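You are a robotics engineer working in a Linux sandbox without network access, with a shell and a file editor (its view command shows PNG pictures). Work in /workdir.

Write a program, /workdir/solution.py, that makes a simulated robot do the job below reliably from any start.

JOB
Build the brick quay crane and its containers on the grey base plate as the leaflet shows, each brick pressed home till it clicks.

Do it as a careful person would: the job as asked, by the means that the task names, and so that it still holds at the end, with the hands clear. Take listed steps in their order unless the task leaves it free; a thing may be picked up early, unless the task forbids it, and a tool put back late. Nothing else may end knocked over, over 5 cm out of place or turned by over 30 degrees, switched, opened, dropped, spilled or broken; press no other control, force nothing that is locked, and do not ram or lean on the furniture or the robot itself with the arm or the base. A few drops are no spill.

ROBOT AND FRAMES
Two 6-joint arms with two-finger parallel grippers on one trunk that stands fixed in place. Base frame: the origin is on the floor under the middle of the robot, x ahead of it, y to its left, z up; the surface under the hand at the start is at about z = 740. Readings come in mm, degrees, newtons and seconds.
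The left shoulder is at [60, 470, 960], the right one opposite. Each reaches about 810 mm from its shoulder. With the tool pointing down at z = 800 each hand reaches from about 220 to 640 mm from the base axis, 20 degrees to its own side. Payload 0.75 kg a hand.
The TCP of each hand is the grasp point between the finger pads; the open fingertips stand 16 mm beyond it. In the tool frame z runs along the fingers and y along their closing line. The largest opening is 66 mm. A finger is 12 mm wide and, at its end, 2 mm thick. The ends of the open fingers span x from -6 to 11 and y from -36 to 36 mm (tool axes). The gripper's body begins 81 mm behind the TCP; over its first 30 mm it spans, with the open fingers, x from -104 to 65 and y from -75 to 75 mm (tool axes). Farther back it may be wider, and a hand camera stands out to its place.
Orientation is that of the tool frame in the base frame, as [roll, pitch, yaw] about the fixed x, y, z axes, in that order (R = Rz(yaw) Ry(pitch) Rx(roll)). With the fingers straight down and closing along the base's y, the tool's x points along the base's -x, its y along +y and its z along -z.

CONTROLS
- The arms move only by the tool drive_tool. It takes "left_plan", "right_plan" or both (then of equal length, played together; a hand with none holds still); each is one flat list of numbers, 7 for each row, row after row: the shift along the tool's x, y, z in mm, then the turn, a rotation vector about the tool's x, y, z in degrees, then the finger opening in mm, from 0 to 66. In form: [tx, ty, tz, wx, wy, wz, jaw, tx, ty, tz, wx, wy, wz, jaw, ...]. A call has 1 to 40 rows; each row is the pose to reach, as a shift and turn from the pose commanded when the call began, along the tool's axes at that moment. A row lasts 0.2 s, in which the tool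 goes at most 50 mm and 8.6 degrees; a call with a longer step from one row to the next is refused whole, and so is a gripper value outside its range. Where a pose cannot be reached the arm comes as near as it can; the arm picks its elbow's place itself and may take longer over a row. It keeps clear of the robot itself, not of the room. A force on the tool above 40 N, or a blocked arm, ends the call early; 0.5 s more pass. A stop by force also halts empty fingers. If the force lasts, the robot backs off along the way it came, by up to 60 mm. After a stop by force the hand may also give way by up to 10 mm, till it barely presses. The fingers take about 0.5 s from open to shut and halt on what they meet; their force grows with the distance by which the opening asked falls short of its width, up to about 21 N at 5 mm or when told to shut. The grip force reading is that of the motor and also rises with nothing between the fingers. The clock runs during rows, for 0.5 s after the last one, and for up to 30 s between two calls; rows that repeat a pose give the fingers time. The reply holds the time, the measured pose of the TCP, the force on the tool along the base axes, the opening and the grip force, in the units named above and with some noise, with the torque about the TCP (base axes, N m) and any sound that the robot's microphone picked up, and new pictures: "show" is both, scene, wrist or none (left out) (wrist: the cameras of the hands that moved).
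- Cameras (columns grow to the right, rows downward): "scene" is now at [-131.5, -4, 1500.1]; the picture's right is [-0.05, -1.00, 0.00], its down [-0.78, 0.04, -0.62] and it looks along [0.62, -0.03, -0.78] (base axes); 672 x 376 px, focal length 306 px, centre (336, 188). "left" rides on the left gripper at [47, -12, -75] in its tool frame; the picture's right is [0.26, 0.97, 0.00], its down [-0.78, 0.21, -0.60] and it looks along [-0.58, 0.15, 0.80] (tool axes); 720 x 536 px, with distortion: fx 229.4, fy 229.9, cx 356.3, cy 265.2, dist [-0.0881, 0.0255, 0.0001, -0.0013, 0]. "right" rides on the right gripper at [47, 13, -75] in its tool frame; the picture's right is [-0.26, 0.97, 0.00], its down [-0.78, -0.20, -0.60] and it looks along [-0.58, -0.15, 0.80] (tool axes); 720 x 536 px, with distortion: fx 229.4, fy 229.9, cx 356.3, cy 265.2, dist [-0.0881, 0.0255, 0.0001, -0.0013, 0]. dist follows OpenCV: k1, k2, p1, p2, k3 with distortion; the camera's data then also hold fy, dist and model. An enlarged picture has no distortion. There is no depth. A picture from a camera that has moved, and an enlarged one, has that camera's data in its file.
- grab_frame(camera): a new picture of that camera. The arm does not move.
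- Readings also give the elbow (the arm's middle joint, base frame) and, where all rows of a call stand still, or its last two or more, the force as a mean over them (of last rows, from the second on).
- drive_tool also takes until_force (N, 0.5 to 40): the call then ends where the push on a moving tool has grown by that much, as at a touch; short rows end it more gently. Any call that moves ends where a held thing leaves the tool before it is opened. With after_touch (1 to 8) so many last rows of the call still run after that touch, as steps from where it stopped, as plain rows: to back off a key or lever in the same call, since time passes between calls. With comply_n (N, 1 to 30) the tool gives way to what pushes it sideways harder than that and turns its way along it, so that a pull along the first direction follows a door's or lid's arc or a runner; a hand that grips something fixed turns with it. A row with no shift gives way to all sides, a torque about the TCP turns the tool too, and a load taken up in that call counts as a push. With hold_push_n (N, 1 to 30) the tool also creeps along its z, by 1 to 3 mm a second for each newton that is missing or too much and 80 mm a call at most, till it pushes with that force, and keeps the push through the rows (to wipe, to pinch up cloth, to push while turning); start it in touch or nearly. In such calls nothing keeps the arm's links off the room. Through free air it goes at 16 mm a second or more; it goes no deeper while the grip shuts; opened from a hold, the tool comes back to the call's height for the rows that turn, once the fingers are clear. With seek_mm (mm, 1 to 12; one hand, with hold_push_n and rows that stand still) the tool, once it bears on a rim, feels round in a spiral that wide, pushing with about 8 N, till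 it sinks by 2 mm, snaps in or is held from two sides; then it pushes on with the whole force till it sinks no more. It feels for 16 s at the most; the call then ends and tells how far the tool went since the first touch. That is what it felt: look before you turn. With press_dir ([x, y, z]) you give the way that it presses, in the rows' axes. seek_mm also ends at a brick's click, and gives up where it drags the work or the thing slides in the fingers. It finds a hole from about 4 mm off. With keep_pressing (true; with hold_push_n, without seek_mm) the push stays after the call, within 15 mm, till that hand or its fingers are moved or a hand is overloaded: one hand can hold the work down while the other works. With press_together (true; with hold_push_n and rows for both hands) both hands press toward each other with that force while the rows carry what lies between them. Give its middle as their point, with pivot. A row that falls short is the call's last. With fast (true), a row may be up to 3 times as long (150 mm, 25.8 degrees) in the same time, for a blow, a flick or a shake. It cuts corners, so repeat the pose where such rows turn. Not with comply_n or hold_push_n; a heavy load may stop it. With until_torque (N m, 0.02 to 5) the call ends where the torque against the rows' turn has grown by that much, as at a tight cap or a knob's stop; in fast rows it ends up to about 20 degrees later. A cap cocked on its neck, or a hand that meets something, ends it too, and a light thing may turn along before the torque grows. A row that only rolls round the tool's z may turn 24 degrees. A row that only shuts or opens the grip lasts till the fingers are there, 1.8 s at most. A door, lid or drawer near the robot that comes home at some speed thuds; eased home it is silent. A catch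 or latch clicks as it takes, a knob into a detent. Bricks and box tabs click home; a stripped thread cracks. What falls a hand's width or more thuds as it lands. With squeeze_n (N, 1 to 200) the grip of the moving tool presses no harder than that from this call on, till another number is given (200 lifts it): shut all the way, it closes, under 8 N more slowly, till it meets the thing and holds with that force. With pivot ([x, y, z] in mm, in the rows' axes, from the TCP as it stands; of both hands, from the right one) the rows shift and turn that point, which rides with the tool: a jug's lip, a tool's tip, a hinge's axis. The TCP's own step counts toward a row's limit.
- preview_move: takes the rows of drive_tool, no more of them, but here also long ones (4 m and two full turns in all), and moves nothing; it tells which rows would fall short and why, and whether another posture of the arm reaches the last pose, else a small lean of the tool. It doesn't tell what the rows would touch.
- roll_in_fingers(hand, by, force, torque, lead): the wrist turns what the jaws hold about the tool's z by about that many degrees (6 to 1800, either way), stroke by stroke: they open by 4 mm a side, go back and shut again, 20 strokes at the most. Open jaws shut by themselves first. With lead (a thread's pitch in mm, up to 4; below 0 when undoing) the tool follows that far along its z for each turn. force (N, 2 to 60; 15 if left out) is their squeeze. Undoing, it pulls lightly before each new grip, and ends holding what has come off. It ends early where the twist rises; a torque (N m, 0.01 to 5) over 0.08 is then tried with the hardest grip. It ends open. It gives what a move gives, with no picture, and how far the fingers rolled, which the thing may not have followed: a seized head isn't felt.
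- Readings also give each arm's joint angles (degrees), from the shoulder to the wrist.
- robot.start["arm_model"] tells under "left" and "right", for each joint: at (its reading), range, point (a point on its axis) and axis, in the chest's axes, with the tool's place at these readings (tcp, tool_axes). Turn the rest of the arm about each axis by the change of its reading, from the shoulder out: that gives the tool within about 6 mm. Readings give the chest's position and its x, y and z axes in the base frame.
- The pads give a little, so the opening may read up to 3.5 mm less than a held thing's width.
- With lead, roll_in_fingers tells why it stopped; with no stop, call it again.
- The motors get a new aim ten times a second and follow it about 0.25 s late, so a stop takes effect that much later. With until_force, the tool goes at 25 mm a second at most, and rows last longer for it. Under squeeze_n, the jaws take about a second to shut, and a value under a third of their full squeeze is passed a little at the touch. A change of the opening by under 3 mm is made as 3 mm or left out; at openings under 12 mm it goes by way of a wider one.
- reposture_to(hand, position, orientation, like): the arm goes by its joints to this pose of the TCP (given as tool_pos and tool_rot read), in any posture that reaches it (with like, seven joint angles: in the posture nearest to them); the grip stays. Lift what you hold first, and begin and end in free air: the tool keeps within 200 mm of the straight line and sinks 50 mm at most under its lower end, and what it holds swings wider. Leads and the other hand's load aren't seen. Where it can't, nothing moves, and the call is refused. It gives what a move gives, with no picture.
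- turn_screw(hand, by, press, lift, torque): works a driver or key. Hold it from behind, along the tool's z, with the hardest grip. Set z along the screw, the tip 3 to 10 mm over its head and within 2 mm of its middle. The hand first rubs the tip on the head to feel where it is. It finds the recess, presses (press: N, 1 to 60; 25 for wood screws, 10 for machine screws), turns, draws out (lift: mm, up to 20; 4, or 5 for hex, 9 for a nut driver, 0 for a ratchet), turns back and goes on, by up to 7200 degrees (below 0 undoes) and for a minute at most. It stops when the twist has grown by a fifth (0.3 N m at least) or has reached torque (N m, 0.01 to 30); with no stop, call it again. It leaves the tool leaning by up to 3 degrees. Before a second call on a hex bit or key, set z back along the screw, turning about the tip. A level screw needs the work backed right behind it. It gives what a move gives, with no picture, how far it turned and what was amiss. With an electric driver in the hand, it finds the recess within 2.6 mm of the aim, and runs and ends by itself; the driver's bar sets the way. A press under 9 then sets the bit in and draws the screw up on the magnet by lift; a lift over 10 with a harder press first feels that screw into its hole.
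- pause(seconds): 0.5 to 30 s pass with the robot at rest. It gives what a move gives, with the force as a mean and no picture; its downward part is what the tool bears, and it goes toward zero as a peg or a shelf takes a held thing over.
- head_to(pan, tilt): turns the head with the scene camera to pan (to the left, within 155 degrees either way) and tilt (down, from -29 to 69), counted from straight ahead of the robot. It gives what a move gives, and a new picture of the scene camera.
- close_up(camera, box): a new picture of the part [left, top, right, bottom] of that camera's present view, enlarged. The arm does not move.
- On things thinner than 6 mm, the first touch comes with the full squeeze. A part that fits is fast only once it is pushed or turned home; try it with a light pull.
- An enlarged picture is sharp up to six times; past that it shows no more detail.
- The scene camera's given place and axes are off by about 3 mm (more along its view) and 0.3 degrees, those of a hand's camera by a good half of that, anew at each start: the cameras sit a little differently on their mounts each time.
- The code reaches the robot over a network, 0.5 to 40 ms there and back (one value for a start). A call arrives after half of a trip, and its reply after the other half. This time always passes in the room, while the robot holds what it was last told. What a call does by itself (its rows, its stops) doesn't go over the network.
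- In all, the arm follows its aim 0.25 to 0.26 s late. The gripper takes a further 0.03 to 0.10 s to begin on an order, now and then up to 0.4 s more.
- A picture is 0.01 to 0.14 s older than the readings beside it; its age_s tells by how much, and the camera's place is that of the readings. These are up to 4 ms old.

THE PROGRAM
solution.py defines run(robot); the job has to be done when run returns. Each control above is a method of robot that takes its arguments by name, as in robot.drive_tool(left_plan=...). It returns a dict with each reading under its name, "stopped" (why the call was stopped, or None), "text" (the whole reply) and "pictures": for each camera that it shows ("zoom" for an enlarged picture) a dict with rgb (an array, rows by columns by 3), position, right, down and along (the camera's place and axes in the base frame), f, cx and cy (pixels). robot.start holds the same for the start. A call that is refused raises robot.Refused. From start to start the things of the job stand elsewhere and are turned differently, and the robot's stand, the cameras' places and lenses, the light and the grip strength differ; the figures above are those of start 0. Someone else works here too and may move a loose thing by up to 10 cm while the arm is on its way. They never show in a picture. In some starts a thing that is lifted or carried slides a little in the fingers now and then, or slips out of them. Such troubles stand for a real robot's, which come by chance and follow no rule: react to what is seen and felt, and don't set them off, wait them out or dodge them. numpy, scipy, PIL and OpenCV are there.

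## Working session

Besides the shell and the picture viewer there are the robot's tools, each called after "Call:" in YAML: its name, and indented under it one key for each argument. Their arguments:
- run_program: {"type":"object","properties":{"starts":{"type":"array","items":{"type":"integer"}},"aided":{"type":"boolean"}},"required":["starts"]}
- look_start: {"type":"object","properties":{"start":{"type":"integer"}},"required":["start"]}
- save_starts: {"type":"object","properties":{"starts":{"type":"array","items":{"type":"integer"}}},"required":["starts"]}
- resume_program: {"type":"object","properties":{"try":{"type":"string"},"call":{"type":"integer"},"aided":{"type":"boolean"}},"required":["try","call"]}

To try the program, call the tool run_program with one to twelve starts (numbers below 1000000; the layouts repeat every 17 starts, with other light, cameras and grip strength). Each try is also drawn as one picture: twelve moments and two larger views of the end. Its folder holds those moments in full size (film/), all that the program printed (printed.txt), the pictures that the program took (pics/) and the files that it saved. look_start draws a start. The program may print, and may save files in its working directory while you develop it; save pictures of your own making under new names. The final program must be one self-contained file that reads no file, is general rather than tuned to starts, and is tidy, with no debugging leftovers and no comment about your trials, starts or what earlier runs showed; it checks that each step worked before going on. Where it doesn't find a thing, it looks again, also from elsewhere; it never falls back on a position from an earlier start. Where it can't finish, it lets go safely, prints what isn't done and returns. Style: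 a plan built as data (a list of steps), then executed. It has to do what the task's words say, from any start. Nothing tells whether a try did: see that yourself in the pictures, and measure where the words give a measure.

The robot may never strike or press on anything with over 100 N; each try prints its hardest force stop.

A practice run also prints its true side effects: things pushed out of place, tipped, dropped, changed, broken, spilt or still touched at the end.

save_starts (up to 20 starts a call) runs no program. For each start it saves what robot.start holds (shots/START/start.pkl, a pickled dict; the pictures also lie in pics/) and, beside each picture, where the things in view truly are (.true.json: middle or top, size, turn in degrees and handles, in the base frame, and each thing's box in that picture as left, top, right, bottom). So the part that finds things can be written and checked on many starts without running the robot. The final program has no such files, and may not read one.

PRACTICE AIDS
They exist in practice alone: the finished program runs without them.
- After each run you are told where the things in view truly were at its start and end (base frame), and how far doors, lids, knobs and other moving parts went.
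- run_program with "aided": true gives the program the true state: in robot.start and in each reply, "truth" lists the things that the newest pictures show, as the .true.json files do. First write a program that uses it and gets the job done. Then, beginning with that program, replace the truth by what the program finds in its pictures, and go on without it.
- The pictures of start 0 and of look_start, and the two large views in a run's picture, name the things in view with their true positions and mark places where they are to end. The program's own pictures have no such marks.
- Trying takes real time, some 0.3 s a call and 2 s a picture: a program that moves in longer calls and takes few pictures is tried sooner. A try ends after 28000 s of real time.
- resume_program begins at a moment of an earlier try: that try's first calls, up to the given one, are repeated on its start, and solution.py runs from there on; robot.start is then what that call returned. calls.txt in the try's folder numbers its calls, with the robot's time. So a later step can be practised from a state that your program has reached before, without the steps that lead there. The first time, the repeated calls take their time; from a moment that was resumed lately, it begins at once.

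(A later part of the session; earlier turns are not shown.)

```bash
cd /workdir && cat src/50_hand.py src/60_planner.py
```

```text
# ---------------------------------------------------------------------------------------------- the hands' cameras

HAND_VIEW = (120, 0, 600, 357)
ERROR_SPREAD = np.array([1, 0.4, 0.5, 2, 1.2, 2, 7, 7, 3])


class Hand(Arm):
    """An arm with its camera.  Whatever it sees standing on the table teaches it its own errors."""

    def __init__(self, rig, side):
        super().__init__(rig, side)
        self.lens = Picture(rig.robot.start["pictures"][side])
        self.given_mount = self.mount = inverse(self.read_pose()) @ self.lens.pose
        self.doubt = np.diag(ERROR_SPREAD ** 2)
        self.load = None                        # the held part, in the tool's frame
        self.shunned = []                       # poses at which something has lately gone wrong
        self.calibrated = False

    def camera(self, picture, errors=None):
        joints = self.solve(picture.pose @ inverse(self.given_mount))
        return self.true_tool(joints, self.errors if errors is None else errors) @ self.mount

    def look(self, box=HAND_VIEW):
        picture = self.rig.close_up(self.side, box)
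        self.exact = picture.pose @ inverse(self.given_mount)
        if self.goal is not None:
            self.trail[5] += 0.6 * rotvec(inverse(self.goal) @ self.pose)[2]
            self.goal = None
        return picture

    def fingers(self):
        return finger_shape(round(self.gap)), inverse(self.mount)

    def screens(self):
        return [self.fingers()] + ([(shape_of(self.load.name), inverse(self.mount) @ self.load.pose)] if self.load else [])

    def find_mount(self, pictures):
        """Measures where the camera sits from the open fingertips."""
        tips, shifts = finger_shape(self.gap, FINGER_CUTS[:2]), []
        for picture in pictures:
            fits = [fit_shape(picture, tips, inverse(self.given_mount) @ offset(x, y), (), (7, 4, 2, 1.2), (3, 3, 2, 0.1, 0.1, 0.1))
                    for x, y in product((-2.5, 0, 2.5), repeat=2)]
            shifts.append(inverse(max(fits, key=lambda fit: fit.score).pose)[:3, 3])
        self.mount = pose(np.median(shifts, axis=0), self.given_mount[:3, :3])

    def sensitivity(self, picture, expected):
        """How the arm's errors shift and turn a thing that is seen, along the thing's own axes."""
        seen_at = inverse(self.camera(picture)) @ expected
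        return np.array([offset_of(inverse(expected) @ self.camera(picture, self.errors + step) @ seen_at)
                         for step in 0.01 * np.eye(9)]).T / 0.01

    def learn(self, picture, fit, expected):
        """A Kalman step.  A thing that has been moved still tells the table's height and tilt."""
        self.doubt += np.diag((0.015 * ERROR_SPREAD) ** 2)
        slopes = self.sensitivity(picture, expected)
        miss = offset_of(inverse(expected) @ self.camera(picture) @ fit.pose)
        for shift, spin in ((2, 0.7), (50, 20)):
            spread = slopes @ self.doubt @ slopes.T + 4 * fit.doubt + np.diag(np.square([shift, shift, 0.5, 0.25, 0.25, spin]))
            if miss @ np.linalg.solve(spread, miss) < 20:
                gain = self.doubt @ slopes.T @ np.linalg.inv(spread)
                self.errors, self.doubt = self.errors - gain @ miss, self.doubt - gain @ slopes @ self.doubt
                return

    def locate(self, picture, shape, expected, reach):
        """Fits a thing that stands on the table within `reach` of where it is expected; the pose is the room's."""
        screens = self.screens()
        slopes = self.sensitivity(picture, expected)
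        unsure = np.sqrt(np.diag(slopes @ self.doubt @ slopes.T))
        size = np.ptp(shape.hulls[0][:, 0])
        guess = inverse(self.camera(picture)) @ expected
        guesses = [guess @ offset(z=z, rz=yaw) for z in either_way(2 * unsure[2], 250 / size)
                   for yaw in either_way(2 * unsure[5] + reach / 4, 160 / size)]
        fits = [fit_shape(picture, shape, found.pose, screens, slack=(20, 20, 0.4 + 2 * unsure[2], 0.15, 0.15, 10))
                for found in search_near(picture, shape, guesses, reach + 2.5 * unsure[:2].max(), screens, keep=4)]
        best = max(fits, key=lambda fit: fit.worth, default=Fit(guess, 0.0, 0))
        if best.score < FOUND:
            return Fit(expected, 0.0, 0)
        free = fit_shape(picture, shape, best.pose, screens, (1.5, 1))
        if free.score > 0.6 and free.count > 150:
            self.learn(picture, free, expected)
        level = inverse(self.camera(picture)) @ standing(self.camera(picture) @ best.pose, expected[2, 3])
        best = fit_shape(picture, shape, level, screens, (2.5, 1.5, 1), (20, 20, 0.4, 0.25, 0.25, 10))
        return best._replace(pose=self.camera(picture) @ best.pose)

    def grip(self, part):
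        """Shuts the fingers on a part, which they centre and partly square.  Gives the ways in which it may sit."""
        opening, held = self.jaw, inverse(self.pose) @ part.pose
        self.set_jaw(0)
        if not KINDS[part.name].width * PITCH - 4.5 < self.gap < opening - 5:
            self.set_jaw(opening)
            raise Trouble(f"the fingers did not get hold of the {part.name}")
        pinched = apply(held, apply(inverse(held), TIP - 6 * UP) * (1, 0, 1))
        roll, _, twist = np.degrees(np.arcsin(np.cross(held[:3, 1], (0, np.sign(held[1, 1]), 0))))
        shares = product(*(np.linspace(angle, 0, int(abs(angle) / 3.5) + 1) for angle in (roll, twist)))
        ways = [offset(*pinched * (1, 0, 1), rx=rx, rz=rz) @ pose(-pinched) @ held for rx, rz in shares]
        self.load = Part(part.name, ways[0])
        return ways

    def release(self, opening):
        self.set_jaw(opening)
        self.load = None

    def look_at_load(self):
        name, held = self.load
        pixels = self.lens.project(apply(inverse(self.mount) @ held, shape_of(name).hulls[0]))
        return self.look(np.clip([pixels.min(0) - 16, pixels.max(0) + 22], 0, self.lens.size).ravel())

    def measure_load(self, ways=None):
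        """Finds where the held part sits.  The pads leave it free to slide along them and to pitch."""
        name = self.load.name
        if self.gap < 8:
            self.load = None
            raise Trouble(f"the {name} has left the fingers")
        shape, picture, screens = shape_of(name), self.look_at_load(), [self.fingers()]
        guesses = inverse(self.mount) @ np.array(ways or [self.load.pose])
        skew = 0.4 if len(guesses) == 1 else 2
        spin = 3 if name == "black drum" else skew
        depth = 1 if KINDS[name].width > 1 else 0.03        # a narrow part's size tells little of its distance

        def best_fit(guesses, reach, axes, slack):
            fits = [fit_shape(picture, shape, found.pose, screens, (6, 4, 2.5, 1.5), slack)
                    for found in search_near(picture, shape, guesses, reach, screens, 3, axes)]
            return max(fits, key=lambda fit: fit.score, default=Fit(guesses[0], 0.0, 0))

        fit = best_fit(guesses, 2.5, (0, 1), (2, 1, depth, skew, 1, spin))
        if len(guesses) == 1 and (fit.score < FOUND + 0.1 or norm((fit.pose - guesses[0])[:3, 3]) > 1.2):
            pitched = [guesses[0] @ offset(ry=pitch) for pitch in either_way(24, 3)]
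            slid = best_fit(pitched, 12, (0, 2), (3, 1, 3, skew, 4, spin))
            fit = slid if slid.score > max(fit.score + 0.08, FOUND) else fit
        if fit.score > FOUND - 0.1:
            self.load = Part(name, self.mount @ fit.pose)
        return fit

    @property
    def overhang(self):
        """How far the fingertips reach below the held part's foot."""
        return -apply(inverse(self.load.pose), hand_points(round(self.gap), 0))[:, 2].min()


def either_way(limit, step):
    count = int(limit / step + 0.5)
    return np.arange(-count, count + 1) * step


# ---------------------------------------------------------------------------------------------- choosing grasps and ways

HOVER = 55.0
CLEARANCE = 22.0
RELAY_COST = 2.5

# A hand takes the part that stands at `source` by a grasp (the tool's pose in the part's frame) and with this opening.
# It fits it at a seat in the base plate's frame or, with no seat, puts it down at the best of the places.
Carry = namedtuple("Carry", "cost hand source grasp opening seat places", defaults=[None] * 6)
Places = namedtuple("Places", "poses costs")


def opening_for(name):
    return KINDS[name].width * PITCH + 16


def span_of(name, twist):
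    """How wide a part is between fingers that are turned against it by this much."""
    length, width = 2 * half_size(name)
    across, along = np.cos(np.radians(twist)), abs(np.sin(np.radians(twist)))
    return min((width + 20 * along) / across, width * across + length * along)


def is_flat(name):
    return KINDS[name].height == PLATE


@lru_cache(maxsize=None)
def grasps_of(name, along, most_lean, most_roll):
    """Grasps across the part's width, with their leans and rolls.  A flat part is taken right down at the table."""
    tip = 0.0 if is_flat(name) else 6.0
    half = (KINDS[name].height - tip) / 2
    along = 5.0 if KINDS[name].form == "slope" else along
    options = np.array(list(product((0, 180), either_way(most_lean, 6), either_way(most_roll * (tip > 0), 7))))
    grasps = []
    for flip, lean, roll in options:
        height = tip + half * np.cos(np.radians(lean)) + 5.1 * np.sin(np.radians(abs(lean))) + 0.3 * abs(roll)
        attitude = offset(along, 0, height, rz=flip) @ offset(rx=roll) @ offset(ry=lean) @ DOWN
        grasps.append(attitude @ offset(-PAD_X, 0, half - TIP_Z))
    return np.array(grasps), np.abs(options[:, 1]), np.abs(options[:, 2])


def turned(name, matrix, span=360):
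    """The poses in which the part stands just as it does in this one."""
    return matrix @ np.array([offset(rz=yaw) for yaw in range(0, span, symmetry(name))])


def carried(points, tools):
    return points @ tools[:, :3, :3].transpose(0, 2, 1) + tools[:, None, :3, 3]


def tool_costs(hand, tools, gap, ground, least_spare=0.8):
    """What speaks against working at each of these poses: joints near their limits, and things in the way."""
    spare = np.minimum(hand.spare(tools), hand.spare(raised(tools, 30)) + 3)
    usable = spare > least_spare
    costs = np.where(usable, 0.04 * np.maximum(least_spare + 8 - spare, 0) ** 2, np.inf)
    for margin, weight, most in ((2, 0.35, 200), (8, 0.05, 20)):
        costs[usable] += weight * np.minimum(ground.depth(carried(hand_points(gap, margin), tools[usable])), most)
    x, _, z = carried(BODY_POINTS, tools[usable]).T
    costs[usable] += np.maximum(np.where(x < TRUNK_FRONT, TRUNK_TOP, TABLE + 6) - z, 0).max(0, initial=0)
    for shunned in hand.shunned:
        costs += 2 * ((norm((tools - shunned)[..., :2, 3]) < 25) & (norm((tools - shunned)[..., :3, 0]) < 0.4))
    return costs


def best_picks(hand, name, places, grasps, gap, ground):
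    """For each place and grasp: the least cost of taking the part, and the part's pose that goes with it."""
    sources = turned(name, places[:, None])
    costs = tool_costs(hand, sources[:, :, None] @ grasps, gap, ground)
    return costs.min(1), np.take_along_axis(sources, costs.argmin(1)[..., None, None], 1)


def loose_picks(hand, part, ground):
    """The best ways to take a part that is only to be moved.  If need be it is taken aslant or off its middle."""
    name, kind = part.name, KINDS[part.name]
    twists = () if kind.form == "round" else (22, -22) if kind.form == "slope" else (22, -22, 42, -42)
    alongs = either_way(half_size(name)[0] - PITCH, 32 if kind.length > 4 else 16) if kind.length > 3 else [0.0]
    options = [(along, 0, 16) for along in alongs] + [(0.0, twist, 10) for twist in (0, *twists)]
    picks = []
    for along, twist, room in options:
        grasps, leans, rolls = grasps_of(name, along, 54, 14)
        grasps, opening = offset(rz=twist) @ grasps, min(round(span_of(name, twist)) + room, 66)
        (costs,), (sources,) = best_picks(hand, name, part.pose[None], grasps, opening, ground)
        costs += (leans / 30) ** 2 + (rolls / 8) ** 2 + abs(twist) / 12 + (along / 70) ** 2 + (16 - room) / 8
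        picks += [Carry(costs[k], hand, sources[k], grasps[k], opening) for k in np.argsort(costs)[:6]]
    return sorted(picks, key=lambda pick: pick.cost)[:16]


def free_places(name, ground, hands, plate):
    """Poses with room for the part and the fingers on the bare table, close to the hands and the base plate."""
    spots = np.mgrid[220:700:20, -600:500:20].reshape(2, -1).T
    spine = np.linspace(-1, 1, 9)[:, None] * np.r_[np.ptp(half_size(name)), 0, 0]
    distances = [norm(spots - point[:2]) for point in (plate[:3, 3], *(hand.shoulder for hand in hands))]
    distances[0] = distances[0] + 250
    places = set()
    for yaw in range(0, symmetry(name), 15):
        room = ground.room[ground.cells(spots[:, None] + (spine @ turn(z=yaw).T)[:, :2])].min(1) - half_size(name)[1]
        for pair, wanted in product(combinations(distances, 2), (25, 70)):
            order = np.argsort(np.max(pair, axis=0) + 4 * np.maximum(wanted - room, 0))
            places.update((*spots[k], yaw) for k in order[room[order] > 14][:6])
    return np.array([offset(x, y, TABLE, rz=yaw) for x, y, yaw in sorted(places)]).reshape(-1, 4, 4)


def fitting_costs(hand, step, plate, ground):
    """The seats and the grasps for a step, and what speaks against each pair of them."""
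    grasps, leans, _ = grasps_of(step.kind, studs_under(step).mean(0)[0], 30, 0)
    seats = turned(step.kind, pose(seat_of(step)), 180)
    tools = plate @ seats[:, None] @ grasps
    # The camera sees more of the studs from over the plate's middle.
    outlook = norm((tools @ (47, 0, 0, 1) - plate[:, 3])[..., :2]) / 150
    costs = tool_costs(hand, tools, opening_for(step.kind) - 4, ground, 4)
    return seats, grasps, costs + outlook - outlook.min() + (leans / 13) ** 2


def last_carries(hands, step, places, plate, ground):
    """The best carry from each of the places to the step's seat."""
    best, opening = [Carry(np.inf)] * len(places), opening_for(step.kind)
    for hand in hands:
        seats, grasps, fitting = fitting_costs(hand, step, plate, ground)
        good = np.argsort(fitting.min(0))[:len(grasps) if len(places) == 1 else 8]
        costs, sources = best_picks(hand, step.kind, places, grasps[good], opening, ground)
        costs += fitting.min(0)[good]
        for i, k in enumerate(costs.argmin(1)):
            if costs[i, k] < best[i].cost:
                seat = seats[fitting[:, good[k]].argmin()]
                best[i] = Carry(costs[i, k], hand, sources[i, k], grasps[good[k]], opening, seat)
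    return best


def best_place(hand, name, grasp, opening, places, ground):
    """The least cost of putting a part down by this grasp, and the part's pose that goes with it."""
    poses = turned(name, places.poses[:, None])
    costs = tool_costs(hand, poses @ grasp, opening, ground, 3) + places.costs[:, None]
    return costs.min(), poses.reshape(-1, 4, 4)[costs.argmin()]


def best_relay(hands, step, part, plate, ground, later_ground):
    """The best carry to a free place, counting what it will cost to go on from there when the step is due."""
    poses, best = free_places(part.name, later_ground, hands, plate), Carry(np.inf)
    onward = [carry.cost for carry in last_carries(hands, step, poses, plate, later_ground)]
    places = Places(poses, np.minimum(onward, 10 + norm((poses - plate)[:, :2, 3]) / 100))
    picks = [pick for hand in hands for pick in loose_picks(hand, part, ground)]
    for pick in sorted(picks, key=lambda pick: pick.cost):
        if RELAY_COST + pick.cost + places.costs.min(initial=np.inf) < best.cost:
            cost = RELAY_COST + pick.cost + best_place(pick.hand, part.name, pick.grasp, pick.opening, places, ground)[0]
            best = min(best, pick._replace(cost=cost, places=places), key=lambda carry: carry.cost)
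    return best


def next_carry(hands, step, part, plate, ground):
    """The first carry on the cheapest way of a loose part to its seat."""
    direct, = last_carries(hands, step, part.pose[None], plate, ground)
    if direct.cost < RELAY_COST:
        return direct
    return min(direct, best_relay(hands, step, part, plate, ground, ground), key=lambda carry: carry.cost)


def best_poke(hands, spot, ground, shift):
    """The hand and the pose in which shut fingers best stand on a spot, also once it has been shifted."""
    options = np.array(list(product(range(0, 360, 90), either_way(30, 6), either_way(14, 7))))
    tools = spot @ np.array([offset(rz=yaw) @ offset(rx=roll) @ offset(ry=lean) @ DOWN @ pose(-TIP)
                             for yaw, lean, roll in options])
    costs = np.array([tool_costs(hand, raised(tools, STUD_HEIGHT + 3), 0, ground, 3)
                      + 100 * (hand.spare(pose(shift) @ tools) < 3)
                      + norm(hand.joints_for(tools) - hand.joints) / 200 for hand in hands])
    costs += (options[:, 1] / 13) ** 2 + (options[:, 2] / 6) ** 2
    which, best = np.unravel_index(costs.argmin(), costs.shape)
    return hands[which], tools[best]


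def plate_shift(hands, steps, plate, ground, loose):
    """How the base plate is best shifted for these steps; not at all while the first one's seat is within reach."""
    def reach_cost(step, shift):
        return min(20, *(fitting_costs(hand, step, pose(shift) @ plate, ground)[2].min() for hand in hands))

    def cost(shift):
        covered = foot + shift
        return (sum(reach_cost(step, shift) for step in steps) + norm(shift) / 15 + crowd.depth(covered) / 20
                + 100 * np.mean(~crowd.table[crowd.cells(covered)]))

    if reach_cost(steps[0], np.zeros(3)) < 6:
        return np.zeros(3)
    foot, crowd = apply(plate, shape_of("base plate").edges[::7, :3] * (1.1, 1.2, 0)), ground.with_parts(loose)
    return min([np.zeros(3)] + [length * way for length in (25, 45, 70, 100) for way in ring(12)], key=cost)


def plan_way(hand, goal, ground):
    """Poses that lead the tool to the goal: up, across and down, no higher and no farther round than need be."""
    points = hand_points(round(max(hand.gap, hand.jaw)), 0)
    if hand.load:
        points = np.vstack([points, apply(hand.load.pose, shape_of(hand.load.name).edges[::5, :3])])
    start, ground, ways = hand.pose, ground.grown(CLEARANCE), []
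    for level, pull in product(TABLE + np.array([75, 100, 125, 150, 180, 220, 280, 350]), (0, 50, 120)):
        first, last = (hand.drawn_in(pose([-pull * (end[0, 3] > 450), 0, max(level - end[2, 3], 0)]) @ end) for end in (start, goal))
        way, cost = [], 2.0 * pull
        for here, there in ((start, first), (first, last), (last, goal)):
            length = norm((there - here)[:3, 3]) + np.abs(hand.joints_for(there) - hand.joints_for(here)).max()
            leg = np.array(hand.line(here, there, int(length / 35) + 1))
            cost += length * (1 + ground.depth(carried(points, leg)).mean() + 1000 * (hand.spare(leg).min() < 0))
            way += list(leg) if length > 1 or there is goal else []
        ways.append((cost, way))
    return min(ways, key=lambda way: way[0])[1]
```

```bash
cd /workdir && cat src/70_builder.py; cat dev/trace.py dev/mk.sh
```

```text
# ---------------------------------------------------------------------------------------------- building

HEAD_VIEWS = ((-6, 52), (-18, 54), (8, 50))
ON_STUDS = 3.9                                  # a part that rests on the studs' tops is this high over its seat
ALIGNED = 0.58                                  # the studs surely take a part from this far off
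NUDGES = np.vstack([np.zeros((2, 3)), 0.6 * ring(4)])
TAPS, CARRIES, ATTEMPTS = 16, 10, 7


def stud_miss(hand, step, target):
    """How far beside its stud the held part's worst socket is, and how high the sockets are over the seat."""
    shifts = apply(inverse(target) @ hand.pose @ hand.load.pose, studs_under(step)) - studs_under(step)
    return norm(shifts[:, :2]).max(), shifts[:, 2].mean()


def forces_for(name):
    """How hard a held part is pressed; any harder and it would slide in the fingers."""
    kind = KINDS[name]
    return (11, 17) if kind.width == 1 else (12, 20) if kind.length == 2 or is_flat(name) else (12, 20, 26)


class Builder:
    """Knows what lies where, and carries the steps out."""

    def __init__(self, robot):
        self.rig = Rig(robot)
        self.hands = [Hand(self.rig, side) for side in ("left", "right")]
        self.at_work = list(self.hands)
        self.plate, self.built, self.loose = None, (), []
        self.bare_ground = Ground(np.zeros(MAP_SIZE, np.float32), np.zeros(MAP_SIZE, bool))
        self.pressed = False                    # whether the next step's part may be stuck on its studs
        self.clicks = 0                         # the clicks that had been heard before it was brought there

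    def ground(self, without=None, before=None):
        """All that stands on the table, now or when a later step is due."""
        parts = [part for part in self.loose if part is not without]
        if self.plate is not None:
            steps = PLAN[:PLAN.index(before)] if before else self.built
            parts += [Part("base plate", self.plate)]
            parts += [Part(step.kind, self.plate @ pose(seat_of(step))) for step in steps]
        return self.bare_ground.with_parts(parts)

    def things(self):
        plate = shape_of("base plate", self.built), self.plate
        return [plate] + [(shape_of(part.name), part.pose) for part in self.loose]

    def forget(self, part):
        self.loose = [other for other in self.loose if other is not part]

    # ------------------------------------------------------------------ getting about

    def travel(self, hand, goal):
        self.park(but=hand)
        self.at_work = [hand]
        hand.move(*plan_way(hand, hand.drawn_in(goal), self.ground()))

    def park(self, but=None):
        for hand in [hand for hand in self.at_work if hand is not but]:
            hand.move(*plan_way(hand, offset(330, hand.shoulder[1], TABLE + 350) @ DOWN, self.ground()))
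            self.at_work.remove(hand)

    # ------------------------------------------------------------------ looking

    def survey(self):
        """Finds the base plate and the loose parts with the head, which turns further while any is missing."""
        self.park()
        names = [step.kind for step in PLAN[len(self.built) + self.pressed:]]
        for hand in self.hands:
            if hand.load:
                names.remove(hand.load.name)
        findings = []
        for pan, tilt in HEAD_VIEWS:
            survey = Survey(self.rig.head_picture(pan, tilt))
            plate = survey.find_plate(self.built)
            if plate is not None:
                parts = survey.find_parts(names) if names else []
                findings.append((plate, parts + survey.hidden_parts(names, parts, self.loose), survey.ground()))
                if len(findings[-1][1]) == len(names):
                    break
        if not findings:
            raise Trouble("the base plate is not to be seen")
        self.plate, self.loose, self.bare_ground = max(findings, key=lambda finding: len(finding[1]))
        if not self.built and self.plate[1, 0] > 0:
            self.plate = self.plate @ offset(rz=180)        # the leaflet's front is the side toward the robot

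    def search(self, name):
        """Looks for a part with the hands' cameras, first behind the crane, where the head cannot see."""
        for spot in [self.plate[:2, 3] + (80, 0), *product((300, 430, 560), (-350, -120, 120, 350))]:
            hand = min(self.hands, key=lambda hand: norm(spot - hand.shoulder[:2]))
            self.calibrate(hand)
            hand.jaw = 66.0
            self.travel(hand, offset(*spot, TABLE + 200) @ DOWN)
            picture = hand.look()
            picture.pose = hand.camera(picture)
            survey = Survey(picture)
            for shape, at in self.things() + [(finger_shape(66, FINGER_CUTS[:3]), hand.pose)]:
                survey.set_aside(shape, at)
            found = survey.find_parts([name])
            if found:
                self.loose += found
                return
        raise Trouble(f"no {name} is to be seen")

    def calibrate(self, hand):
        """Shows the hand's camera the base plate and some of the parts from four sides, unless it has seen them."""
        if hand.calibrated:
            return
        hand.jaw, pictures, ground = 66.0, [], self.ground().grown(CLEARANCE)
        spots = np.array([at[:2, 3] for _, at in self.things()])
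        costs = norm(spots - hand.shoulder[:2]) / 100 - 2 * (np.arange(len(spots)) == 0)
        for yaw in np.sign(hand.shoulder[1]) * np.array([0, 40, -50, -120]):
            views = np.array([hand.drawn_in(offset(*spot, TABLE + 115, rz=yaw) @ DOWN, 560) for spot in spots])
            best = np.argmin(costs + tool_costs(hand, views, 66, ground))
            costs += 3 * (norm(spots - spots[best]) < 70)
            self.travel(hand, views[best])
            pictures.append(hand.look())
        hand.find_mount(pictures)
        for picture in pictures:
            camera = hand.camera(picture)
            for shape, at in sorted(self.things(), key=lambda thing: norm((camera - thing[1])[:3, 3]))[:8]:
                if picture.shows(picture.project(apply(inverse(camera) @ at, 10 * UP)), 40):
                    hand.locate(picture, shape, at, 6)
        hand.calibrated = True

    def find_part(self, hand, part, expected, reach):
        """The part's pose as this hand sees it.  A part that is not there is forgotten."""
        fit = hand.locate(hand.look(), shape_of(part.name), standing(expected, part.pose[2, 3]), reach)
        if not fit.score:
            self.forget(part)
            raise Trouble(f"the {part.name} is not where it was")
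        part.pose[:] = standing(fit.pose, part.pose[2, 3])
        return fit.pose if KINDS[part.name].width > 1 else pose(fit.pose[:3, 3], expected[:3, :3])

    def find_plate(self, hand, picture, reach):
        """The base plate as this hand sees it.  Its studs look alike, so it must fit no better one stud farther on."""
        shape = shape_of("base plate", self.built)
        fit = hand.locate(picture, shape, self.plate, reach)
        seen_at = inverse(hand.camera(picture)) @ fit.pose
        rivals = [fit_shape(picture, shape, seen_at @ pose(PITCH * way), hand.screens(), (1,), (1, 1, *[0.1] * 4))
                  for way in ring(4) if reach > 3]
        if not fit.score or any(rival.worth > 1.03 * fit.worth for rival in rivals):
            raise Trouble("the base plate is not where it was")
        self.plate = standing(fit.pose)
        return fit.pose

    def find_seat(self, hand, seat, reach):
        """The seat's pose as this hand sees it, measured together with the hand's load."""
        target = self.find_plate(hand, hand.look(), reach) @ seat
        if hand.measure_load().score < FOUND - 0.1 or hand.overhang > 2:
            raise Trouble(f"the {hand.load.name} sits badly in the fingers")
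        return target

    def looks_home(self, hand, step):
        """Whether the hand, from above, sees the step's part right at its seat."""
        picture = hand.look()
        plate = inverse(hand.camera(picture)) @ self.find_plate(hand, picture, 4)
        seat, screens = plate @ pose(seat_of(step)), hand.screens() + [(shape_of("base plate", self.built), plate)]
        fit = fit_shape(picture, shape_of(step.kind), seat, screens, slack=(3, 3, 0.05, 0.1, 0.1, 1))
        self.home = fit.score, fit.count, offset_of(inverse(seat) @ fit.pose)
        return fit.score > FOUND and norm((fit.pose - seat)[:3, 3]) < 0.6

    # ------------------------------------------------------------------ handling

    def pick(self, part, carry):
        """Takes the part, unless it is seen to stand so that the carry has to be planned anew."""
        hand, grasp, flat = carry.hand, carry.grasp, is_flat(part.name)
        hand.jaw = carry.opening
        self.travel(hand, raised(carry.source @ grasp, HOVER))
        seen = self.find_part(hand, part, carry.source, 10)
        moved = offset_of(inverse(carry.source) @ seen)
        if norm(moved[:2]) > 6 or abs(moved[5]) > 8 or hand.spare(seen @ grasp) < 0:
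            return False
        for allowed in (1.5, 2.0, 2.5, 3.0):
            hand.descend(seen @ grasp, 1.0 * flat)
            seen = self.find_part(hand, part, seen, 3)
            along, across, above = apply(inverse(seen) @ hand.pose, TIP) - apply(grasp, TIP)
            if max(abs(along), abs(across) / 2, abs(above) * (1.4 if flat else 0.7)) < allowed:
                break
        else:
            raise Trouble(f"the fingers do not get down beside the {part.name}")
        ways = hand.grip(Part(part.name, seen))
        self.forget(part)
        hand.rise(HOVER)
        hand.measure_load(ways)
        return True

    def put_down(self, hand, opening, places):
        name, grasp = hand.load.name, inverse(hand.load.pose)
        opening = min(max(opening, round(hand.gap) + 12), 66)
        _, place = best_place(hand, name, grasp, opening, places, self.ground())
        self.travel(hand, raised(place @ grasp, HOVER))
        hand.measure_load()
        place = raised(place, max(hand.overhang, 0))
        for allowed in (1.5, 3.0, 6.0):
            hand.descend(place @ inverse(hand.load.pose), 1.0)
            landed = hand.pose @ hand.load.pose
            if landed[2, 3] < place[2, 3] + allowed:
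                break
        else:
            raise Trouble(f"something lies where the {name} was to be put down")
        hand.release(opening)
        self.loose.append(Part(name, standing(landed)))
        hand.rise(HOVER)

    def set_on_studs(self, hand, step, seat, target):
        """Sets the held part lightly on its studs, as often as it takes to meet them.  Gives its height then."""
        for tap in range(TAPS):
            allowed = ALIGNED + 0.025 * tap
            hand.descend(target @ offset(z=ON_STUDS) @ inverse(hand.load.pose), 1.7)
            if tap % 3 == 0 or stud_miss(hand, step, target)[0] < allowed + 0.4:
                target = self.find_seat(hand, seat, 2)
                aside, above = stud_miss(hand, step, target)
                if aside < allowed and above < ON_STUDS + 1.5 or self.rig.clicks > self.clicks:
                    return above
        raise Trouble(f"the {step.kind} does not come to rest over its studs")

    def fit_on(self, hand, step, seat):
        """Presses the held part on, till it clicks or has at least sunk onto its studs, and lets go of it."""
        self.travel(hand, raised(self.plate @ seat, 35) @ inverse(hand.load.pose))
        target, self.clicks = self.find_seat(hand, seat, 5), self.rig.clicks
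        for nudge in map(pose, NUDGES):
            before = self.set_on_studs(hand, step, seat @ nudge, target @ nudge)
            self.pressed = True
            if hand.press_home(apply(hand.load.pose, studs_under(step).mean(0)), forces_for(step.kind)):
                break
            target = self.find_seat(hand, seat, 2)
            aside, above = stud_miss(hand, step, target)
            if aside < 1 and above < max(before - 0.9, ON_STUDS - 0.7) or self.rig.clicks > self.clicks:
                break
            self.pressed = False
        else:
            raise Trouble(f"the {step.kind} does not go onto its studs")
        hand.release(opening_for(step.kind) - 4)
        hand.rise(45)
        self.looks_home(hand, step)

    def poke(self, spot, shift=np.zeros(3)):
        """Stands a hand's shut fingers on a spot that is given in the base plate's frame."""
        hand, tool = best_poke(self.hands, self.plate @ pose(spot), self.ground(), shift)
        tool = inverse(self.plate) @ tool
        self.calibrate(hand)
        hand.jaw = 0.0
        self.travel(hand, raised(self.plate @ tool, 35))
        hand.descend(self.find_plate(hand, hand.look(), 5) @ tool, 1.0)
        return hand

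    def push_home(self, step):
        """Pushes on a part's top, over each group of studs that holds it, till it clicks."""
        kind, studs = KINDS[step.kind], studs_under(step)
        groups = [studs] * 2 if kind.length <= 4 else [studs[:4], studs[-4:], studs] * 2
        for group in groups:
            hand = self.poke(seat_of(step) + group.mean(0) + (6 * (kind.form == "slope"), 0, kind.height + 1.5))
            clicked = hand.press_home(TIP, (14, 22, 28, 34)[:2 + len(group) // 4])
            hand.rise(40)
            if clicked:
                return True
        return self.looks_home(hand, step)

    def settle(self, step):
        """A part that was pressed on is built once it is home; if it won't go home, it is a loose part again."""
        if self.rig.clicks > self.clicks or self.push_home(step):
            self.built += (step,)
        else:
            self.loose.append(Part(step.kind, raised(self.plate @ pose(seat_of(step)), ON_STUDS)))
        self.pressed = False

    def draw_plate_in(self, step):
        """Slides the base plate nearer if the hands cannot reach the step's seat."""
        shift = plate_shift(self.hands, PLAN[PLAN.index(step):], self.plate, self.bare_ground, self.loose)
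        if shift.any():
            hand = self.poke(PLATE * UP, shift)
            hand.drag(shift)
            hand.rise(HOVER)
            self.plate = pose(shift) @ self.plate
            self.survey()

    # ------------------------------------------------------------------ the steps

    def carry_aside(self, step, chosen):
        """A part that this step would wall in, if there is one, and the carry that takes it away."""
        def pick_cost(part, before):
            return min(loose_picks(hand, part, self.ground(part, before))[0].cost for hand in self.hands)

        later = PLAN[PLAN.index(step) + 1:]
        for part in self.loose:
            due = [other for other in later if other.kind == part.name]
            if due and part is not chosen and norm((part.pose - self.plate @ pose(seat_of(step)))[:2, 3]) < 150:
                cost = pick_cost(part, later[0])
                if cost > 2.5 and cost > pick_cost(part, step) + 0.5:
                    grounds = self.ground(part), self.ground(part, due[-1])
                    carry = best_relay(self.hands, due[-1], part, self.plate, *grounds)
                    if carry.cost < np.inf:
                        return part, carry
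        return None

    def choose_carry(self, step):
        if all(part.name != step.kind for part in self.loose):
            self.search(step.kind)
        options = [(part, next_carry(self.hands, step, part, self.plate, self.ground(part)))
                   for part in self.loose if part.name == step.kind]
        part, carry = min(options, key=lambda option: (option[0].pose[2, 3] == TABLE, option[1].cost
                                                       + norm((option[0].pose - self.plate)[:2, 3]) / 300))
        if carry.cost == np.inf:
            raise Trouble(f"the {step.kind} is out of reach")
        return self.carry_aside(step, part) or (part, carry)

    def make_carry(self, part, carry, step):
        if not carry.hand.calibrated:
            self.calibrate(carry.hand)
        elif self.pick(part, carry):
            if carry.seat is None:
                self.put_down(carry.hand, carry.opening, carry.places)
            else:
                self.fit_on(carry.hand, step, carry.seat)

    def build(self, step):
        self.draw_plate_in(step)
        for _ in range(CARRIES):
            if not self.pressed:
                self.make_carry(*self.choose_carry(step), step)
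            if self.pressed:
                self.settle(step)
            if step in self.built:
                return
        raise Trouble(f"no good way is found for the {step.kind}")

    def recover(self):
        """Gets the hands clear and empty, and looks at everything anew."""
        for hand in self.at_work:
            if hand.load and (self.pressed or hand.gap < 8):
                hand.release(opening_for(hand.load.name) - 4)
            hand.rise(40)
        self.survey()
        for hand in self.hands:
            if hand.load:
                poses = free_places(hand.load.name, self.ground(), self.hands, self.plate)
                self.put_down(hand, opening_for(hand.load.name), Places(poses, np.zeros(len(poses))))

    def carry_out(self, step):
        for hand in self.hands:
            hand.shunned = []
        for attempt in range(ATTEMPTS):
            try:
                if attempt or self.plate is None:
                    self.recover()
                self.build(step)
                return True
            except Trouble as trouble:
                print(f"panel {step.panel}, {step.kind}: {trouble}")
                for hand in self.at_work:
                    hand.shunned.append(hand.pose)
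        return False

    def finish(self):
        for _ in range(3):
            with suppress(Trouble):
                return self.recover()


def run(robot):
    builder = Builder(robot)
    for step in PLAN:
        if not builder.carry_out(step):
            break
    builder.finish()
    left = PLAN[len(builder.built):]
    if left:
        print("not done:", ", ".join(f"{step.kind} (panel {step.panel})" for step in left))


# ---- dev tracing
import pickle as _pk, time as _time, traceback as _tb
np.set_printoptions(precision=1,suppress=True,linewidth=220)
_LOG=[]; _TR=[]; _ST=dict(taps=0,pics=0,surveys=0,pushes=0,picks=0); _B=[]
def _t(*a): _TR.append('%4d '%len(_LOG)+' '.join(('%.2f'%x if isinstance(x,(float,np.floating)) else str(x)) for x in a))
def note(**k): _LOG[-1]['notes'].update(k)
_call0=Rig.call
def _call(self,control,**a):
    r=_call0(self,control,**a)
    e={k:v for k,v in r.items() if k not in('pictures','text')}
    e['extra']=[l for l in r['text'].split('\n') if not l.startswith(('left_','right_','chest','head pan','t:','left joints','right joints','truth','stops so far')) and 'times;' not in l]
    e['pictures']={c:{k:v for k,v in p.items() if k!='rgb'} for c,p in r.get('pictures',{}).items()}
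    e['control']=control; e['args']=a; e['notes']={}; _ST['pics']+=len(e['pictures'])
    _LOG.append(e)
    if e['extra']: _t('      >>',e['extra'])
    return r
Rig.call=_call
def _wrap(cls,name,before=None,after=None):
    f=getattr(cls,name)
    def g(self,*a,**k):
        c=before(self,*a,**k) if before else None
        try: r=f(self,*a,**k)
        except Trouble as e:
            if not hasattr(e,'told'): e.told=1; _t('!!!!',name,e)
            raise
        if after: after(self,r,c,*a,**k)
        return r
    setattr(cls,name,g)
def _count(k): _ST[k]+=1
def _xy(T): return np.r_[T[:2,3],yaw_of(T)]
def _hs(h): return dict(side=h.side,errors=h.errors.copy(),doubt=h.doubt.copy(),mount=h.mount,gap=h.gap,load=tuple(h.load) if h.load else None,trail=h.trail.copy(),given=(h.given_mount,h.shoulder,h.lengths))
_wrap(Builder,'__init__',after=lambda s,r,c,*a:_B.append(s))
_wrap(Builder,'build',lambda s,step:(_t('== STEP',PLAN.index(step),step.kind,'t=%.0f'%s.rig.readings['t']),note(state=dict(built=len(s.built),plate=s.plate,loose=[(p.name,p.pose.copy()) for p in s.loose],hands=[_hs(h) for h in s.hands]))))
_wrap(Builder,'survey',lambda s,*a:_count('surveys'),lambda s,r,c,*a:(_t('survey plate',_xy(s.plate),'loose',len(s.loose),'built',len(s.built)),note(survey=dict(plate=s.plate,loose=[(p.name,p.pose.copy()) for p in s.loose],built=len(s.built)))))
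_wrap(Builder,'calibrate',lambda s,h:_t(' calibrate',h.side),lambda s,r,c,h:_t(' calibrated',h.errors,'mount',(h.mount-h.given_mount)[:3,3]))
def _desc(k):
    g=k.grasp; return 'lean %.0f roll %.0f twist %.0f open %d cost %.1f'%(np.degrees(np.arctan2(g[2,0],-g[2,2])),np.degrees(np.arcsin(g[2,1])),np.degrees(np.arctan(-g[0,1]/g[1,1])),k.opening,k.cost)
_wrap(Builder,'pick',lambda s,p,k:(_count('picks'),_t(' pick',k.hand.side,p.name,_xy(k.source),_desc(k))),lambda s,r,c,*a:r or _t(' replan'))
_wrap(Builder,'put_down',lambda s,h,*a:_t(' put_down',h.side),lambda s,r,c,*a:_t(' put',_xy(s.loose[-1].pose)))
_wrap(Builder,'fit_on',lambda s,h,*a:_t(' fit_on',h.side),lambda s,r,c,*a:_t(' fitted',s.rig.clicks>s.clicks))
_wrap(Builder,'push_home',lambda s,*a:(_count('pushes'),_t(' push_home')),lambda s,r,c,*a:_t(' pushed',r))
_wrap(Builder,'looks_home',after=lambda s,r,c,*a:_t('   home',r,*s.home))
_wrap(Builder,'search',lambda s,n:_t(' search',n))
_wrap(Arm,'drag',lambda h,sh:_t(' drag',h.side,sh))
_wrap(Hand,'locate',lambda h,pic,sh,ex,reach:note(locate=dict(_hs(h),expected=ex,reach=reach,shape=sh.key)),lambda h,f,c,pic,sh,ex,reach:(note(found=f.pose,after=h.errors.copy()),_t('   locate',f.score,f.count,offset_of(inverse(ex)@f.pose))))
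_wrap(Hand,'measure_load',lambda h,*a:_hs(h),lambda h,f,c,*a:(note(load=c,found=h.load.pose),_t('   load',f.score,f.count,offset_of(inverse(c['load'][1])@h.load.pose),'gap',h.gap,'over %.1f'%h.overhang)))
_wrap(Hand,'grip',after=lambda h,r,c,p:_t('   grip',h.gap))
_wrap(Arm,'descend',after=lambda h,r,c,goal,*a,**k:(_count('taps'),_t('  descend miss',apply(h.pose,TIP)-apply(goal,TIP),'Fz',h.read('wrist_force')[2]),note(descend=dict(goal=h.joints_for(goal),got=h.joints,cmd=h.solve(h.aim),trail=h.trail.copy(),side=h.side))))
_wrap(Arm,'press',lambda h,f,p:h.pose,lambda h,r,c,f,p:_t('  press',f,'moved',apply(h.pose,p)-apply(c,p),'F',h.read('wrist_force')))
_so=shape_of
def shape_of(*a): s=_so(*a); s.key=(a[0],tuple(tuple(x) for x in a[1]) if a[1:] else ()); return s
_sm=stud_miss
def stud_miss(hand,step,target):
    placed=inverse(target)@hand.pose@hand.load.pose; r=_sm(hand,step,target); s='   rel %s miss %.2f'%(offset_of(placed),r[0])
    if not _TR[-1].endswith(s): _t(s)
    return r
_run=run
def run(robot):
    t0=_time.time()
    try: _run(robot)
    except Exception: _t(_tb.format_exc()); print(_tb.format_exc())
    finally:
        _pk.dump(_LOG,open('log.pkl','wb')); open('trace.txt','w').write('\n'.join(_TR)+'\n')
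        print('built',len(_B[0].built),'clicks',_B[0].rig.clicks,'calls',len(_LOG),_ST,'real %.0f'%(_time.time()-t0))
#!/bin/bash
# dev/mk.sh extra files... -> solution.py
cd /workdir; cat src/*.py "$@" > solution.py; python3 -m py_compile solution.py && echo ok
```

```bash
cd /workdir && cat dev/load.py dev/rp.py dev/see.py dev/tr.sh dev/ev.py dev/pr.py
```

```text
import glob,sys,pickle,time,json,os
sys.path.insert(0,'/workdir/dev')
from mont import mont
for _f in sorted(glob.glob('/workdir/src/*.py')): exec(compile(open(_f).read(),_f,'exec'))
np.set_printoptions(precision=2,suppress=True,linewidth=200)
MR=pose([46.62,11.65,-76.15],turn(-25.64,-33.38,100.82))
def draw(pic,items,scale=2,screens=(),crop=None,gain=1,dot=0):
    im=cv2.resize(np.clip(pic.rgb*float(gain),0,255).astype(np.uint8),None,fx=scale,fy=scale,interpolation=cv2.INTER_CUBIC); allp=[]
    for it in items:
        sh,T=it[:2]; e=visible_edges(pic,sh,T,it[2] if len(it)>2 else screens)
        px=(pic.project(apply(T,e[:,:3]))+.5)*scale-.5; allp.append(px)
        for p in px: cv2.circle(im,(int(round(p[0])),int(round(p[1]))),1 if scale>=2 else dot,(255,0,255),-1)
    if crop:
        a=np.vstack(allp); c=(a.min(0)+a.max(0))/2 if len(a) else np.array([100,100]); h=int(max(np.ptp(a,axis=0))*crop) if len(a) else 100
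        im=cv2.getRectSubPix(im,(h,h),(float(int(c[0])),float(int(c[1]))))
    return im
def six(T): return np.r_[T[:3,3],rotvec(T)]
def loadrun(d):
    d=glob.glob('/workdir/runs/'+d)[0]
    L=pickle.load(open(d+'/log.pkl','rb'))
    files=sorted(glob.glob(d+'/pics/*.png'),key=lambda f:int(os.path.basename(f).split('_')[0]))
    files=[f for f in files if not os.path.basename(f).startswith('000_')]
    k=0
    for i,e in enumerate(L):
        e['i']=i+1
        for c,p in e['pictures'].items():
            if k<len(files): e['file']=files[k]
            e['cam']=p; k+=1
    if k!=len(files): print('picture count differs',k,len(files))
    return L
def picof(e): return Picture(dict(e['cam'],rgb=cv2.imread(e['file'])[:,:,::-1]))
NAMES={'grey base plate':'base plate','red two-by-four brick':'red 2x4','blue two-by-four brick':'blue 2x4','green two-by-four brick':'green 2x4','white two-by-three brick':'white 2x3','black two-by-two brick':'black 2x2','yellow two-by-two brick':'yellow 2x2','blue two-by-two brick':'blue 2x2','red two-by-two brick':'red 2x2','clear blue two-by-two brick':'clear 2x2','yellow two-by-ten building plate':'yellow beam','black round brick':'black bollard','blue two-by-two sloped brick':'blue slope'}
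def truepose(t): return pose([*t['centre'][:2],t['foot_top_z'][0]],turn(z=t['yaw']))
NAMES.update({'white two-by-two building plate':'white roof','orange round brick':'orange lamp'})
def mosaic(d):
    L=loadrun(d); w=[e for e in L if 'wide' in e['notes']][0]
    return stitch(picof(w),[picof(e) for e in L if 'scan' in e['notes']][:6]),w['notes'].get('things') or w.get('truth')
exec(open('/workdir/dev/load.py').read())
class FakeRobot:
    def __init__(s,n):
        s.start=pickle.load(open('/workdir/shots/%d/start.pkl'%(n if os.path.exists('/workdir/shots/%d'%n) else n%17),'rb'))
def startof(d): return int(d.split('start')[1])
def hand_at(d,e,st):
    """a Hand in the state that a note recorded"""
    rig=Rig(FakeRobot(startof(d))); h=Hand(rig,st['side']); rig.readings={**rig.readings,**e,st['side']+'_finger_gap':st['gap']}
    h.errors,h.doubt,h.mount,h.trail=st['errors'].copy(),st['doubt'].copy(),st['mount'],st['trail']; h.load=Part(*st['load']) if st['load'] else None
    if 'given' in st: h.given_mount,h.shoulder,h.lengths=st['given']
    return h
def survey_pic(L,i):
    """the stitched picture of the last head_to at or before call i"""
    k=max(j for j in range(i) if L[j]['control']=='head_to'); return stitch(picof(L[k]),[picof(e) for e in L[k+1:k+7]])
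def heads(L): return [e['i'] for e in L if e['control']=='head_to']
def crop_at(p,xyz,w=500):
    c=p.project(apply(inverse(p.pose),xyz)); return cv2.getRectSubPix(p.rgb,(w,w*3//4),tuple(map(float,c.round())))
# see.py RUN call... : draws the logged fits
exec(open('/workdir/dev/rp.py').read())
def view(d,L,i,gain=1,marks=True):
    e=L[i-1]; N=e['notes']; p=picof(e)
    if 'load' in N:
        h=hand_at(d,e,N['load']); it=[(shape_of(h.load.name),inverse(h.mount)@N['found'],[h.fingers()]),(*h.fingers(),())]
    elif 'locate' in N:
        st=N['locate']; h=hand_at(d,e,st); sh=shape_of(st['shape'][0],tuple(Step(*x) for x in st['shape'][1])) if 'shape' in st else shape_of('base plate',tuple(PLAN[:st['built']]))
        it=[(sh,inverse(h.camera(p,N.get('after')))@N['found'],h.screens())]
    else: it=[]
    if gain!=1: p.rgb=np.uint8(255*(p.rgb/255.)**(1/gain))
    return draw(p,it if marks else [],1,dot=1)
if __name__=='__main__':
    ims=[]; lab=[]; gain=1; marks=True; size=(600,450); cols=3
    for a in sys.argv[1:]:
        if 'start' in a: d=a; L=loadrun(d)
        elif a[0]=='g': gain=float(a[1:])
        elif a[0]=='m': marks=not marks
        elif a[0]=='s': size=(int(a[1:]),int(a[1:])*3//4)
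        elif a[0]=='c': cols=int(a[1:])
        else: ims.append(view(d,L,int(a),gain,marks)); lab.append(d+' '+a)
    mont(ims,min(cols,len(ims)),size=size,labels=lab)
#!/bin/bash
# tr.sh RUN from to [grep -v pattern]
awk -v a=$2 -v b=$3 '$1>=a && $1<=b' /workdir/runs/$1/trace.txt | grep -Ev "${4:-^$}" | sed -E 's/ +/ /g; s/\[ /[/; s/ \]/]/; s/-0\.( |\])/0\1/g; s/\.( |\])/\1/g' | cut -c1-170
# truth events: what moved at which call
import pickle,sys,glob,numpy as np
for d in sys.argv[1:]:
  for d in sorted(glob.glob('/workdir/runs/'+d)):
    L=pickle.load(open(d+'/log.pkl','rb')); last=None; out=[]; step=None
    for i,e in enumerate(L):
        if 'state' in e['notes']: step=e['notes']['state']['built']
        for t in e.get('truth') or []:
            if t['name']=='grey base plate':
                v=np.array(t['centre']+[t['yaw']])
                if last is not None and (np.abs(v-last)>2.5).any(): out.append('%d(s%s):%s'%(i+1,step,(v-last).astype(int)))
                last=v
    print(d.split('/')[-1],' '.join(out))
# press statistics from traces
import sys,glob,re,collections,numpy as np
R=collections.defaultdict(list); T=collections.defaultdict(list)
for a in sys.argv[1:]:
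  for d in sorted(glob.glob('/workdir/runs/'+a)):
    cur=None; n=d.split('start')[1]; taps=None
    for l in open(d+'/trace.txt'):
        if '== STEP' in l: kind=' '.join(l.split()[4:-1])
        elif ' fit_on' in l and '!!' not in l: taps=0
        elif 'descend miss' in l and taps is not None: taps+=1
        elif ' fitted' in l: T[kind].append(taps); taps=None
        elif ' rel ' in l: miss=float(l.split()[-1])
        elif 'push_home' in l: miss=-1
        elif 'click' in l: clicked=True
        if re.match(r' *\d+ +press ',l):
            f=float(l.split()[2])
            if f==0: R[kind].append((miss,cur,clicked,n)); cur=None
            else: cur=f
        elif 'click' not in l and '>>' not in l: clicked=False
for k,v in R.items():
    print('%-13s'%k,'taps %.1f max %d'%(np.mean(T[k]),max(T[k])),'click at',dict(sorted(collections.Counter(int(x[1]) for x in v if x[2] and x[0]>=0).items())),'fail',['%.2f'%x[0] for x in v if not x[2] and x[0]>=0],'push',[(x[1],x[2]) for x in v if x[0]<0])
A=[x for v in R.values() for x in v if x[0]>=0]
print([(lo,sum(x[2] for x in A if lo<=x[0]<lo+.1999),sum(1 for x in A if lo<=x[0]<lo+.1999)) for lo in (0,.2,.4,.6,.8,1)])
```

```bash
cd /workdir && head -90 runs/021_start31/trace.txt; ls runs/021_start31 runs/021_start31/pics | head -50
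```

```text
  13 survey plate [ 437.4 -227.5  -88.1] loose 19 built 0
  13 == STEP 0 red 2x4 t=13
  13  calibrate right
  22    locate 0.52 378 [ 4.7 -0.4  1.1  0.2  0.1 -0.2]
  22    locate 0.33 2336 [-14.3   0.5   1.4   0.    0.2  -0.1]
  22    locate 0.00 0 [0. 0. 0. 0. 0. 0.]
  22    locate 0.34 129 [ 5.7 11.3  0.   0.   0.   0.3]
  22    locate 0.00 0 [0. 0. 0. 0. 0. 0.]
  22    locate 0.33 229 [ 9.5  9.2 -0.1 -0.   0.  -2.8]
  22    locate 0.38 229 [12.8  7.6  0.3 -0.   0.   1.1]
  22    locate 0.53 53 [10.   2.   0.   0.1 -0.  -0.7]
  22    locate 0.33 253 [16.3  8.5 -0.  -0.  -0.   1.2]
  22    locate 0.00 0 [0. 0. 0. 0. 0. 0.]
  22    locate 0.00 0 [0. 0. 0. 0. 0. 0.]
  22    locate 0.31 401 [13.5  1.7  0.3  0.1  0.  -0.1]
  22    locate 0.00 0 [0. 0. 0. 0. 0. 0.]
  22    locate 0.00 0 [0. 0. 0. 0. 0. 0.]
  22    locate 0.29 2215 [-14.4  -0.4   0.6   0.1   0.3  -0.5]
  22    locate 0.00 0 [0. 0. 0. 0. 0. 0.]
  22    locate 0.25 249 [ 2.5 15.9 -0.1 -0.  -0.  -1.4]
  22    locate 0.26 248 [10.6 20.  -0.1 -0.   0.  -1.2]
  22    locate 0.00 0 [0. 0. 0. 0. 0. 0.]
  22    locate 0.00 0 [0. 0. 0. 0. 0. 0.]
  22    locate 0.00 0 [0. 0. 0. 0. 0. 0.]
  22    locate 0.00 0 [0. 0. 0. 0. 0. 0.]
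  22    locate 0.00 0 [0. 0. 0. 0. 0. 0.]
  22    locate 0.00 0 [0. 0. 0. 0. 0. 0.]
  22    locate 0.29 2099 [ 0.6  2.3  0.2 -0.1 -0.1 -0.1]
  22  calibrated [ 2.3 -1.1  0.  -0.2 -0.6 -0.8 -8.  10.4  9.8] mount [1.2 3.2 0.4]
  22  pick right red 2x4 [ 615.7 -479.    61.7] lean 0 roll 0 twist -0 open 48 cost 0.0
  25    locate 0.00 0 [0. 0. 0. 0. 0. 0.]
  25 !!!! pick the red 2x4 is not where it was
  35 survey plate [ 437.5 -227.5  -88.1] loose 19 built 0
  35 == STEP 0 red 2x4 t=79
  35  pick right red 2x4 [ 615.8 -479.  -118.2] lean -6 roll 0 twist -0 open 48 cost 0.2
  37    locate 0.00 0 [0. 0. 0. 0. 0. 0.]
  37 !!!! pick the red 2x4 is not where it was
  46 survey plate [ 437.5 -227.5  -88.1] loose 19 built 0
  46 == STEP 0 red 2x4 t=108
  46  pick right red 2x4 [ 615.8 -479.    61.8] lean 0 roll 0 twist -0 open 48 cost 2.0
  49    locate 0.00 0 [0. 0. 0. 0. 0. 0.]
  49 !!!! pick the red 2x4 is not where it was
  59 survey plate [ 437.5 -227.5  -88.1] loose 19 built 0
  59 == STEP 0 red 2x4 t=142
  59  pick right red 2x4 [ 615.8 -479.  -118.2] lean -6 roll 0 twist -0 open 48 cost 2.2
  61    locate 0.00 0 [0. 0. 0. 0. 0. 0.]
  61 !!!! pick the red 2x4 is not where it was
  70 survey plate [ 437.5 -227.5  -88.1] loose 19 built 0
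  70 == STEP 0 red 2x4 t=170
  70  pick right red 2x4 [ 615.8 -479.1 -118.2] lean 24 roll 0 twist -0 open 48 cost 3.1
  73    locate 0.00 0 [0. 0. 0. 0. 0. 0.]
  73 !!!! pick the red 2x4 is not where it was
  83 survey plate [ 437.5 -227.5  -88.1] loose 19 built 0
  83 == STEP 0 red 2x4 t=204
  83  pick right red 2x4 [ 615.8 -479.    61.8] lean -30 roll 0 twist -0 open 48 cost 3.5
  85    locate 0.00 0 [0. 0. 0. 0. 0. 0.]
  85 !!!! pick the red 2x4 is not where it was
  94 survey plate [ 437.5 -227.5  -88.1] loose 19 built 0
  94 == STEP 0 red 2x4 t=231
  94  pick right red 2x4 [ 615.8 -479.1   61.8] lean 0 roll 0 twist -0 open 48 cost 4.0
  97    locate 0.00 0 [0. 0. 0. 0. 0. 0.]
  97 !!!! pick the red 2x4 is not where it was
 107 survey plate [ 437.5 -227.5  -88.1] loose 19 built 0
runs/021_start31:
calls.txt
film
film.png
log.pkl
pics
printed.txt
solution.py
trace.txt

runs/021_start31/pics:
000_left.json
000_left.png
000_right.json
000_right.png
000_scene.json
000_scene.png
009_scene.json
009_scene.png
010_zoom.json
010_zoom.png
011_zoom.json
011_zoom.png
012_zoom.json
012_zoom.png
013_zoom.json
013_zoom.png
014_zoom.json
014_zoom.png
015_zoom.json
015_zoom.png
018_zoom.json
018_zoom.png
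020_zoom.json
020_zoom.png
024_zoom.json
024_zoom.png
026_zoom.json
026_zoom.png
030_zoom.json
030_zoom.png
036_scene.json
036_scene.png
037_zoom.json
037_zoom.png
038_zoom.json
038_zoom.png
039_zoom.json
039_zoom.png
040_zoom.json
```

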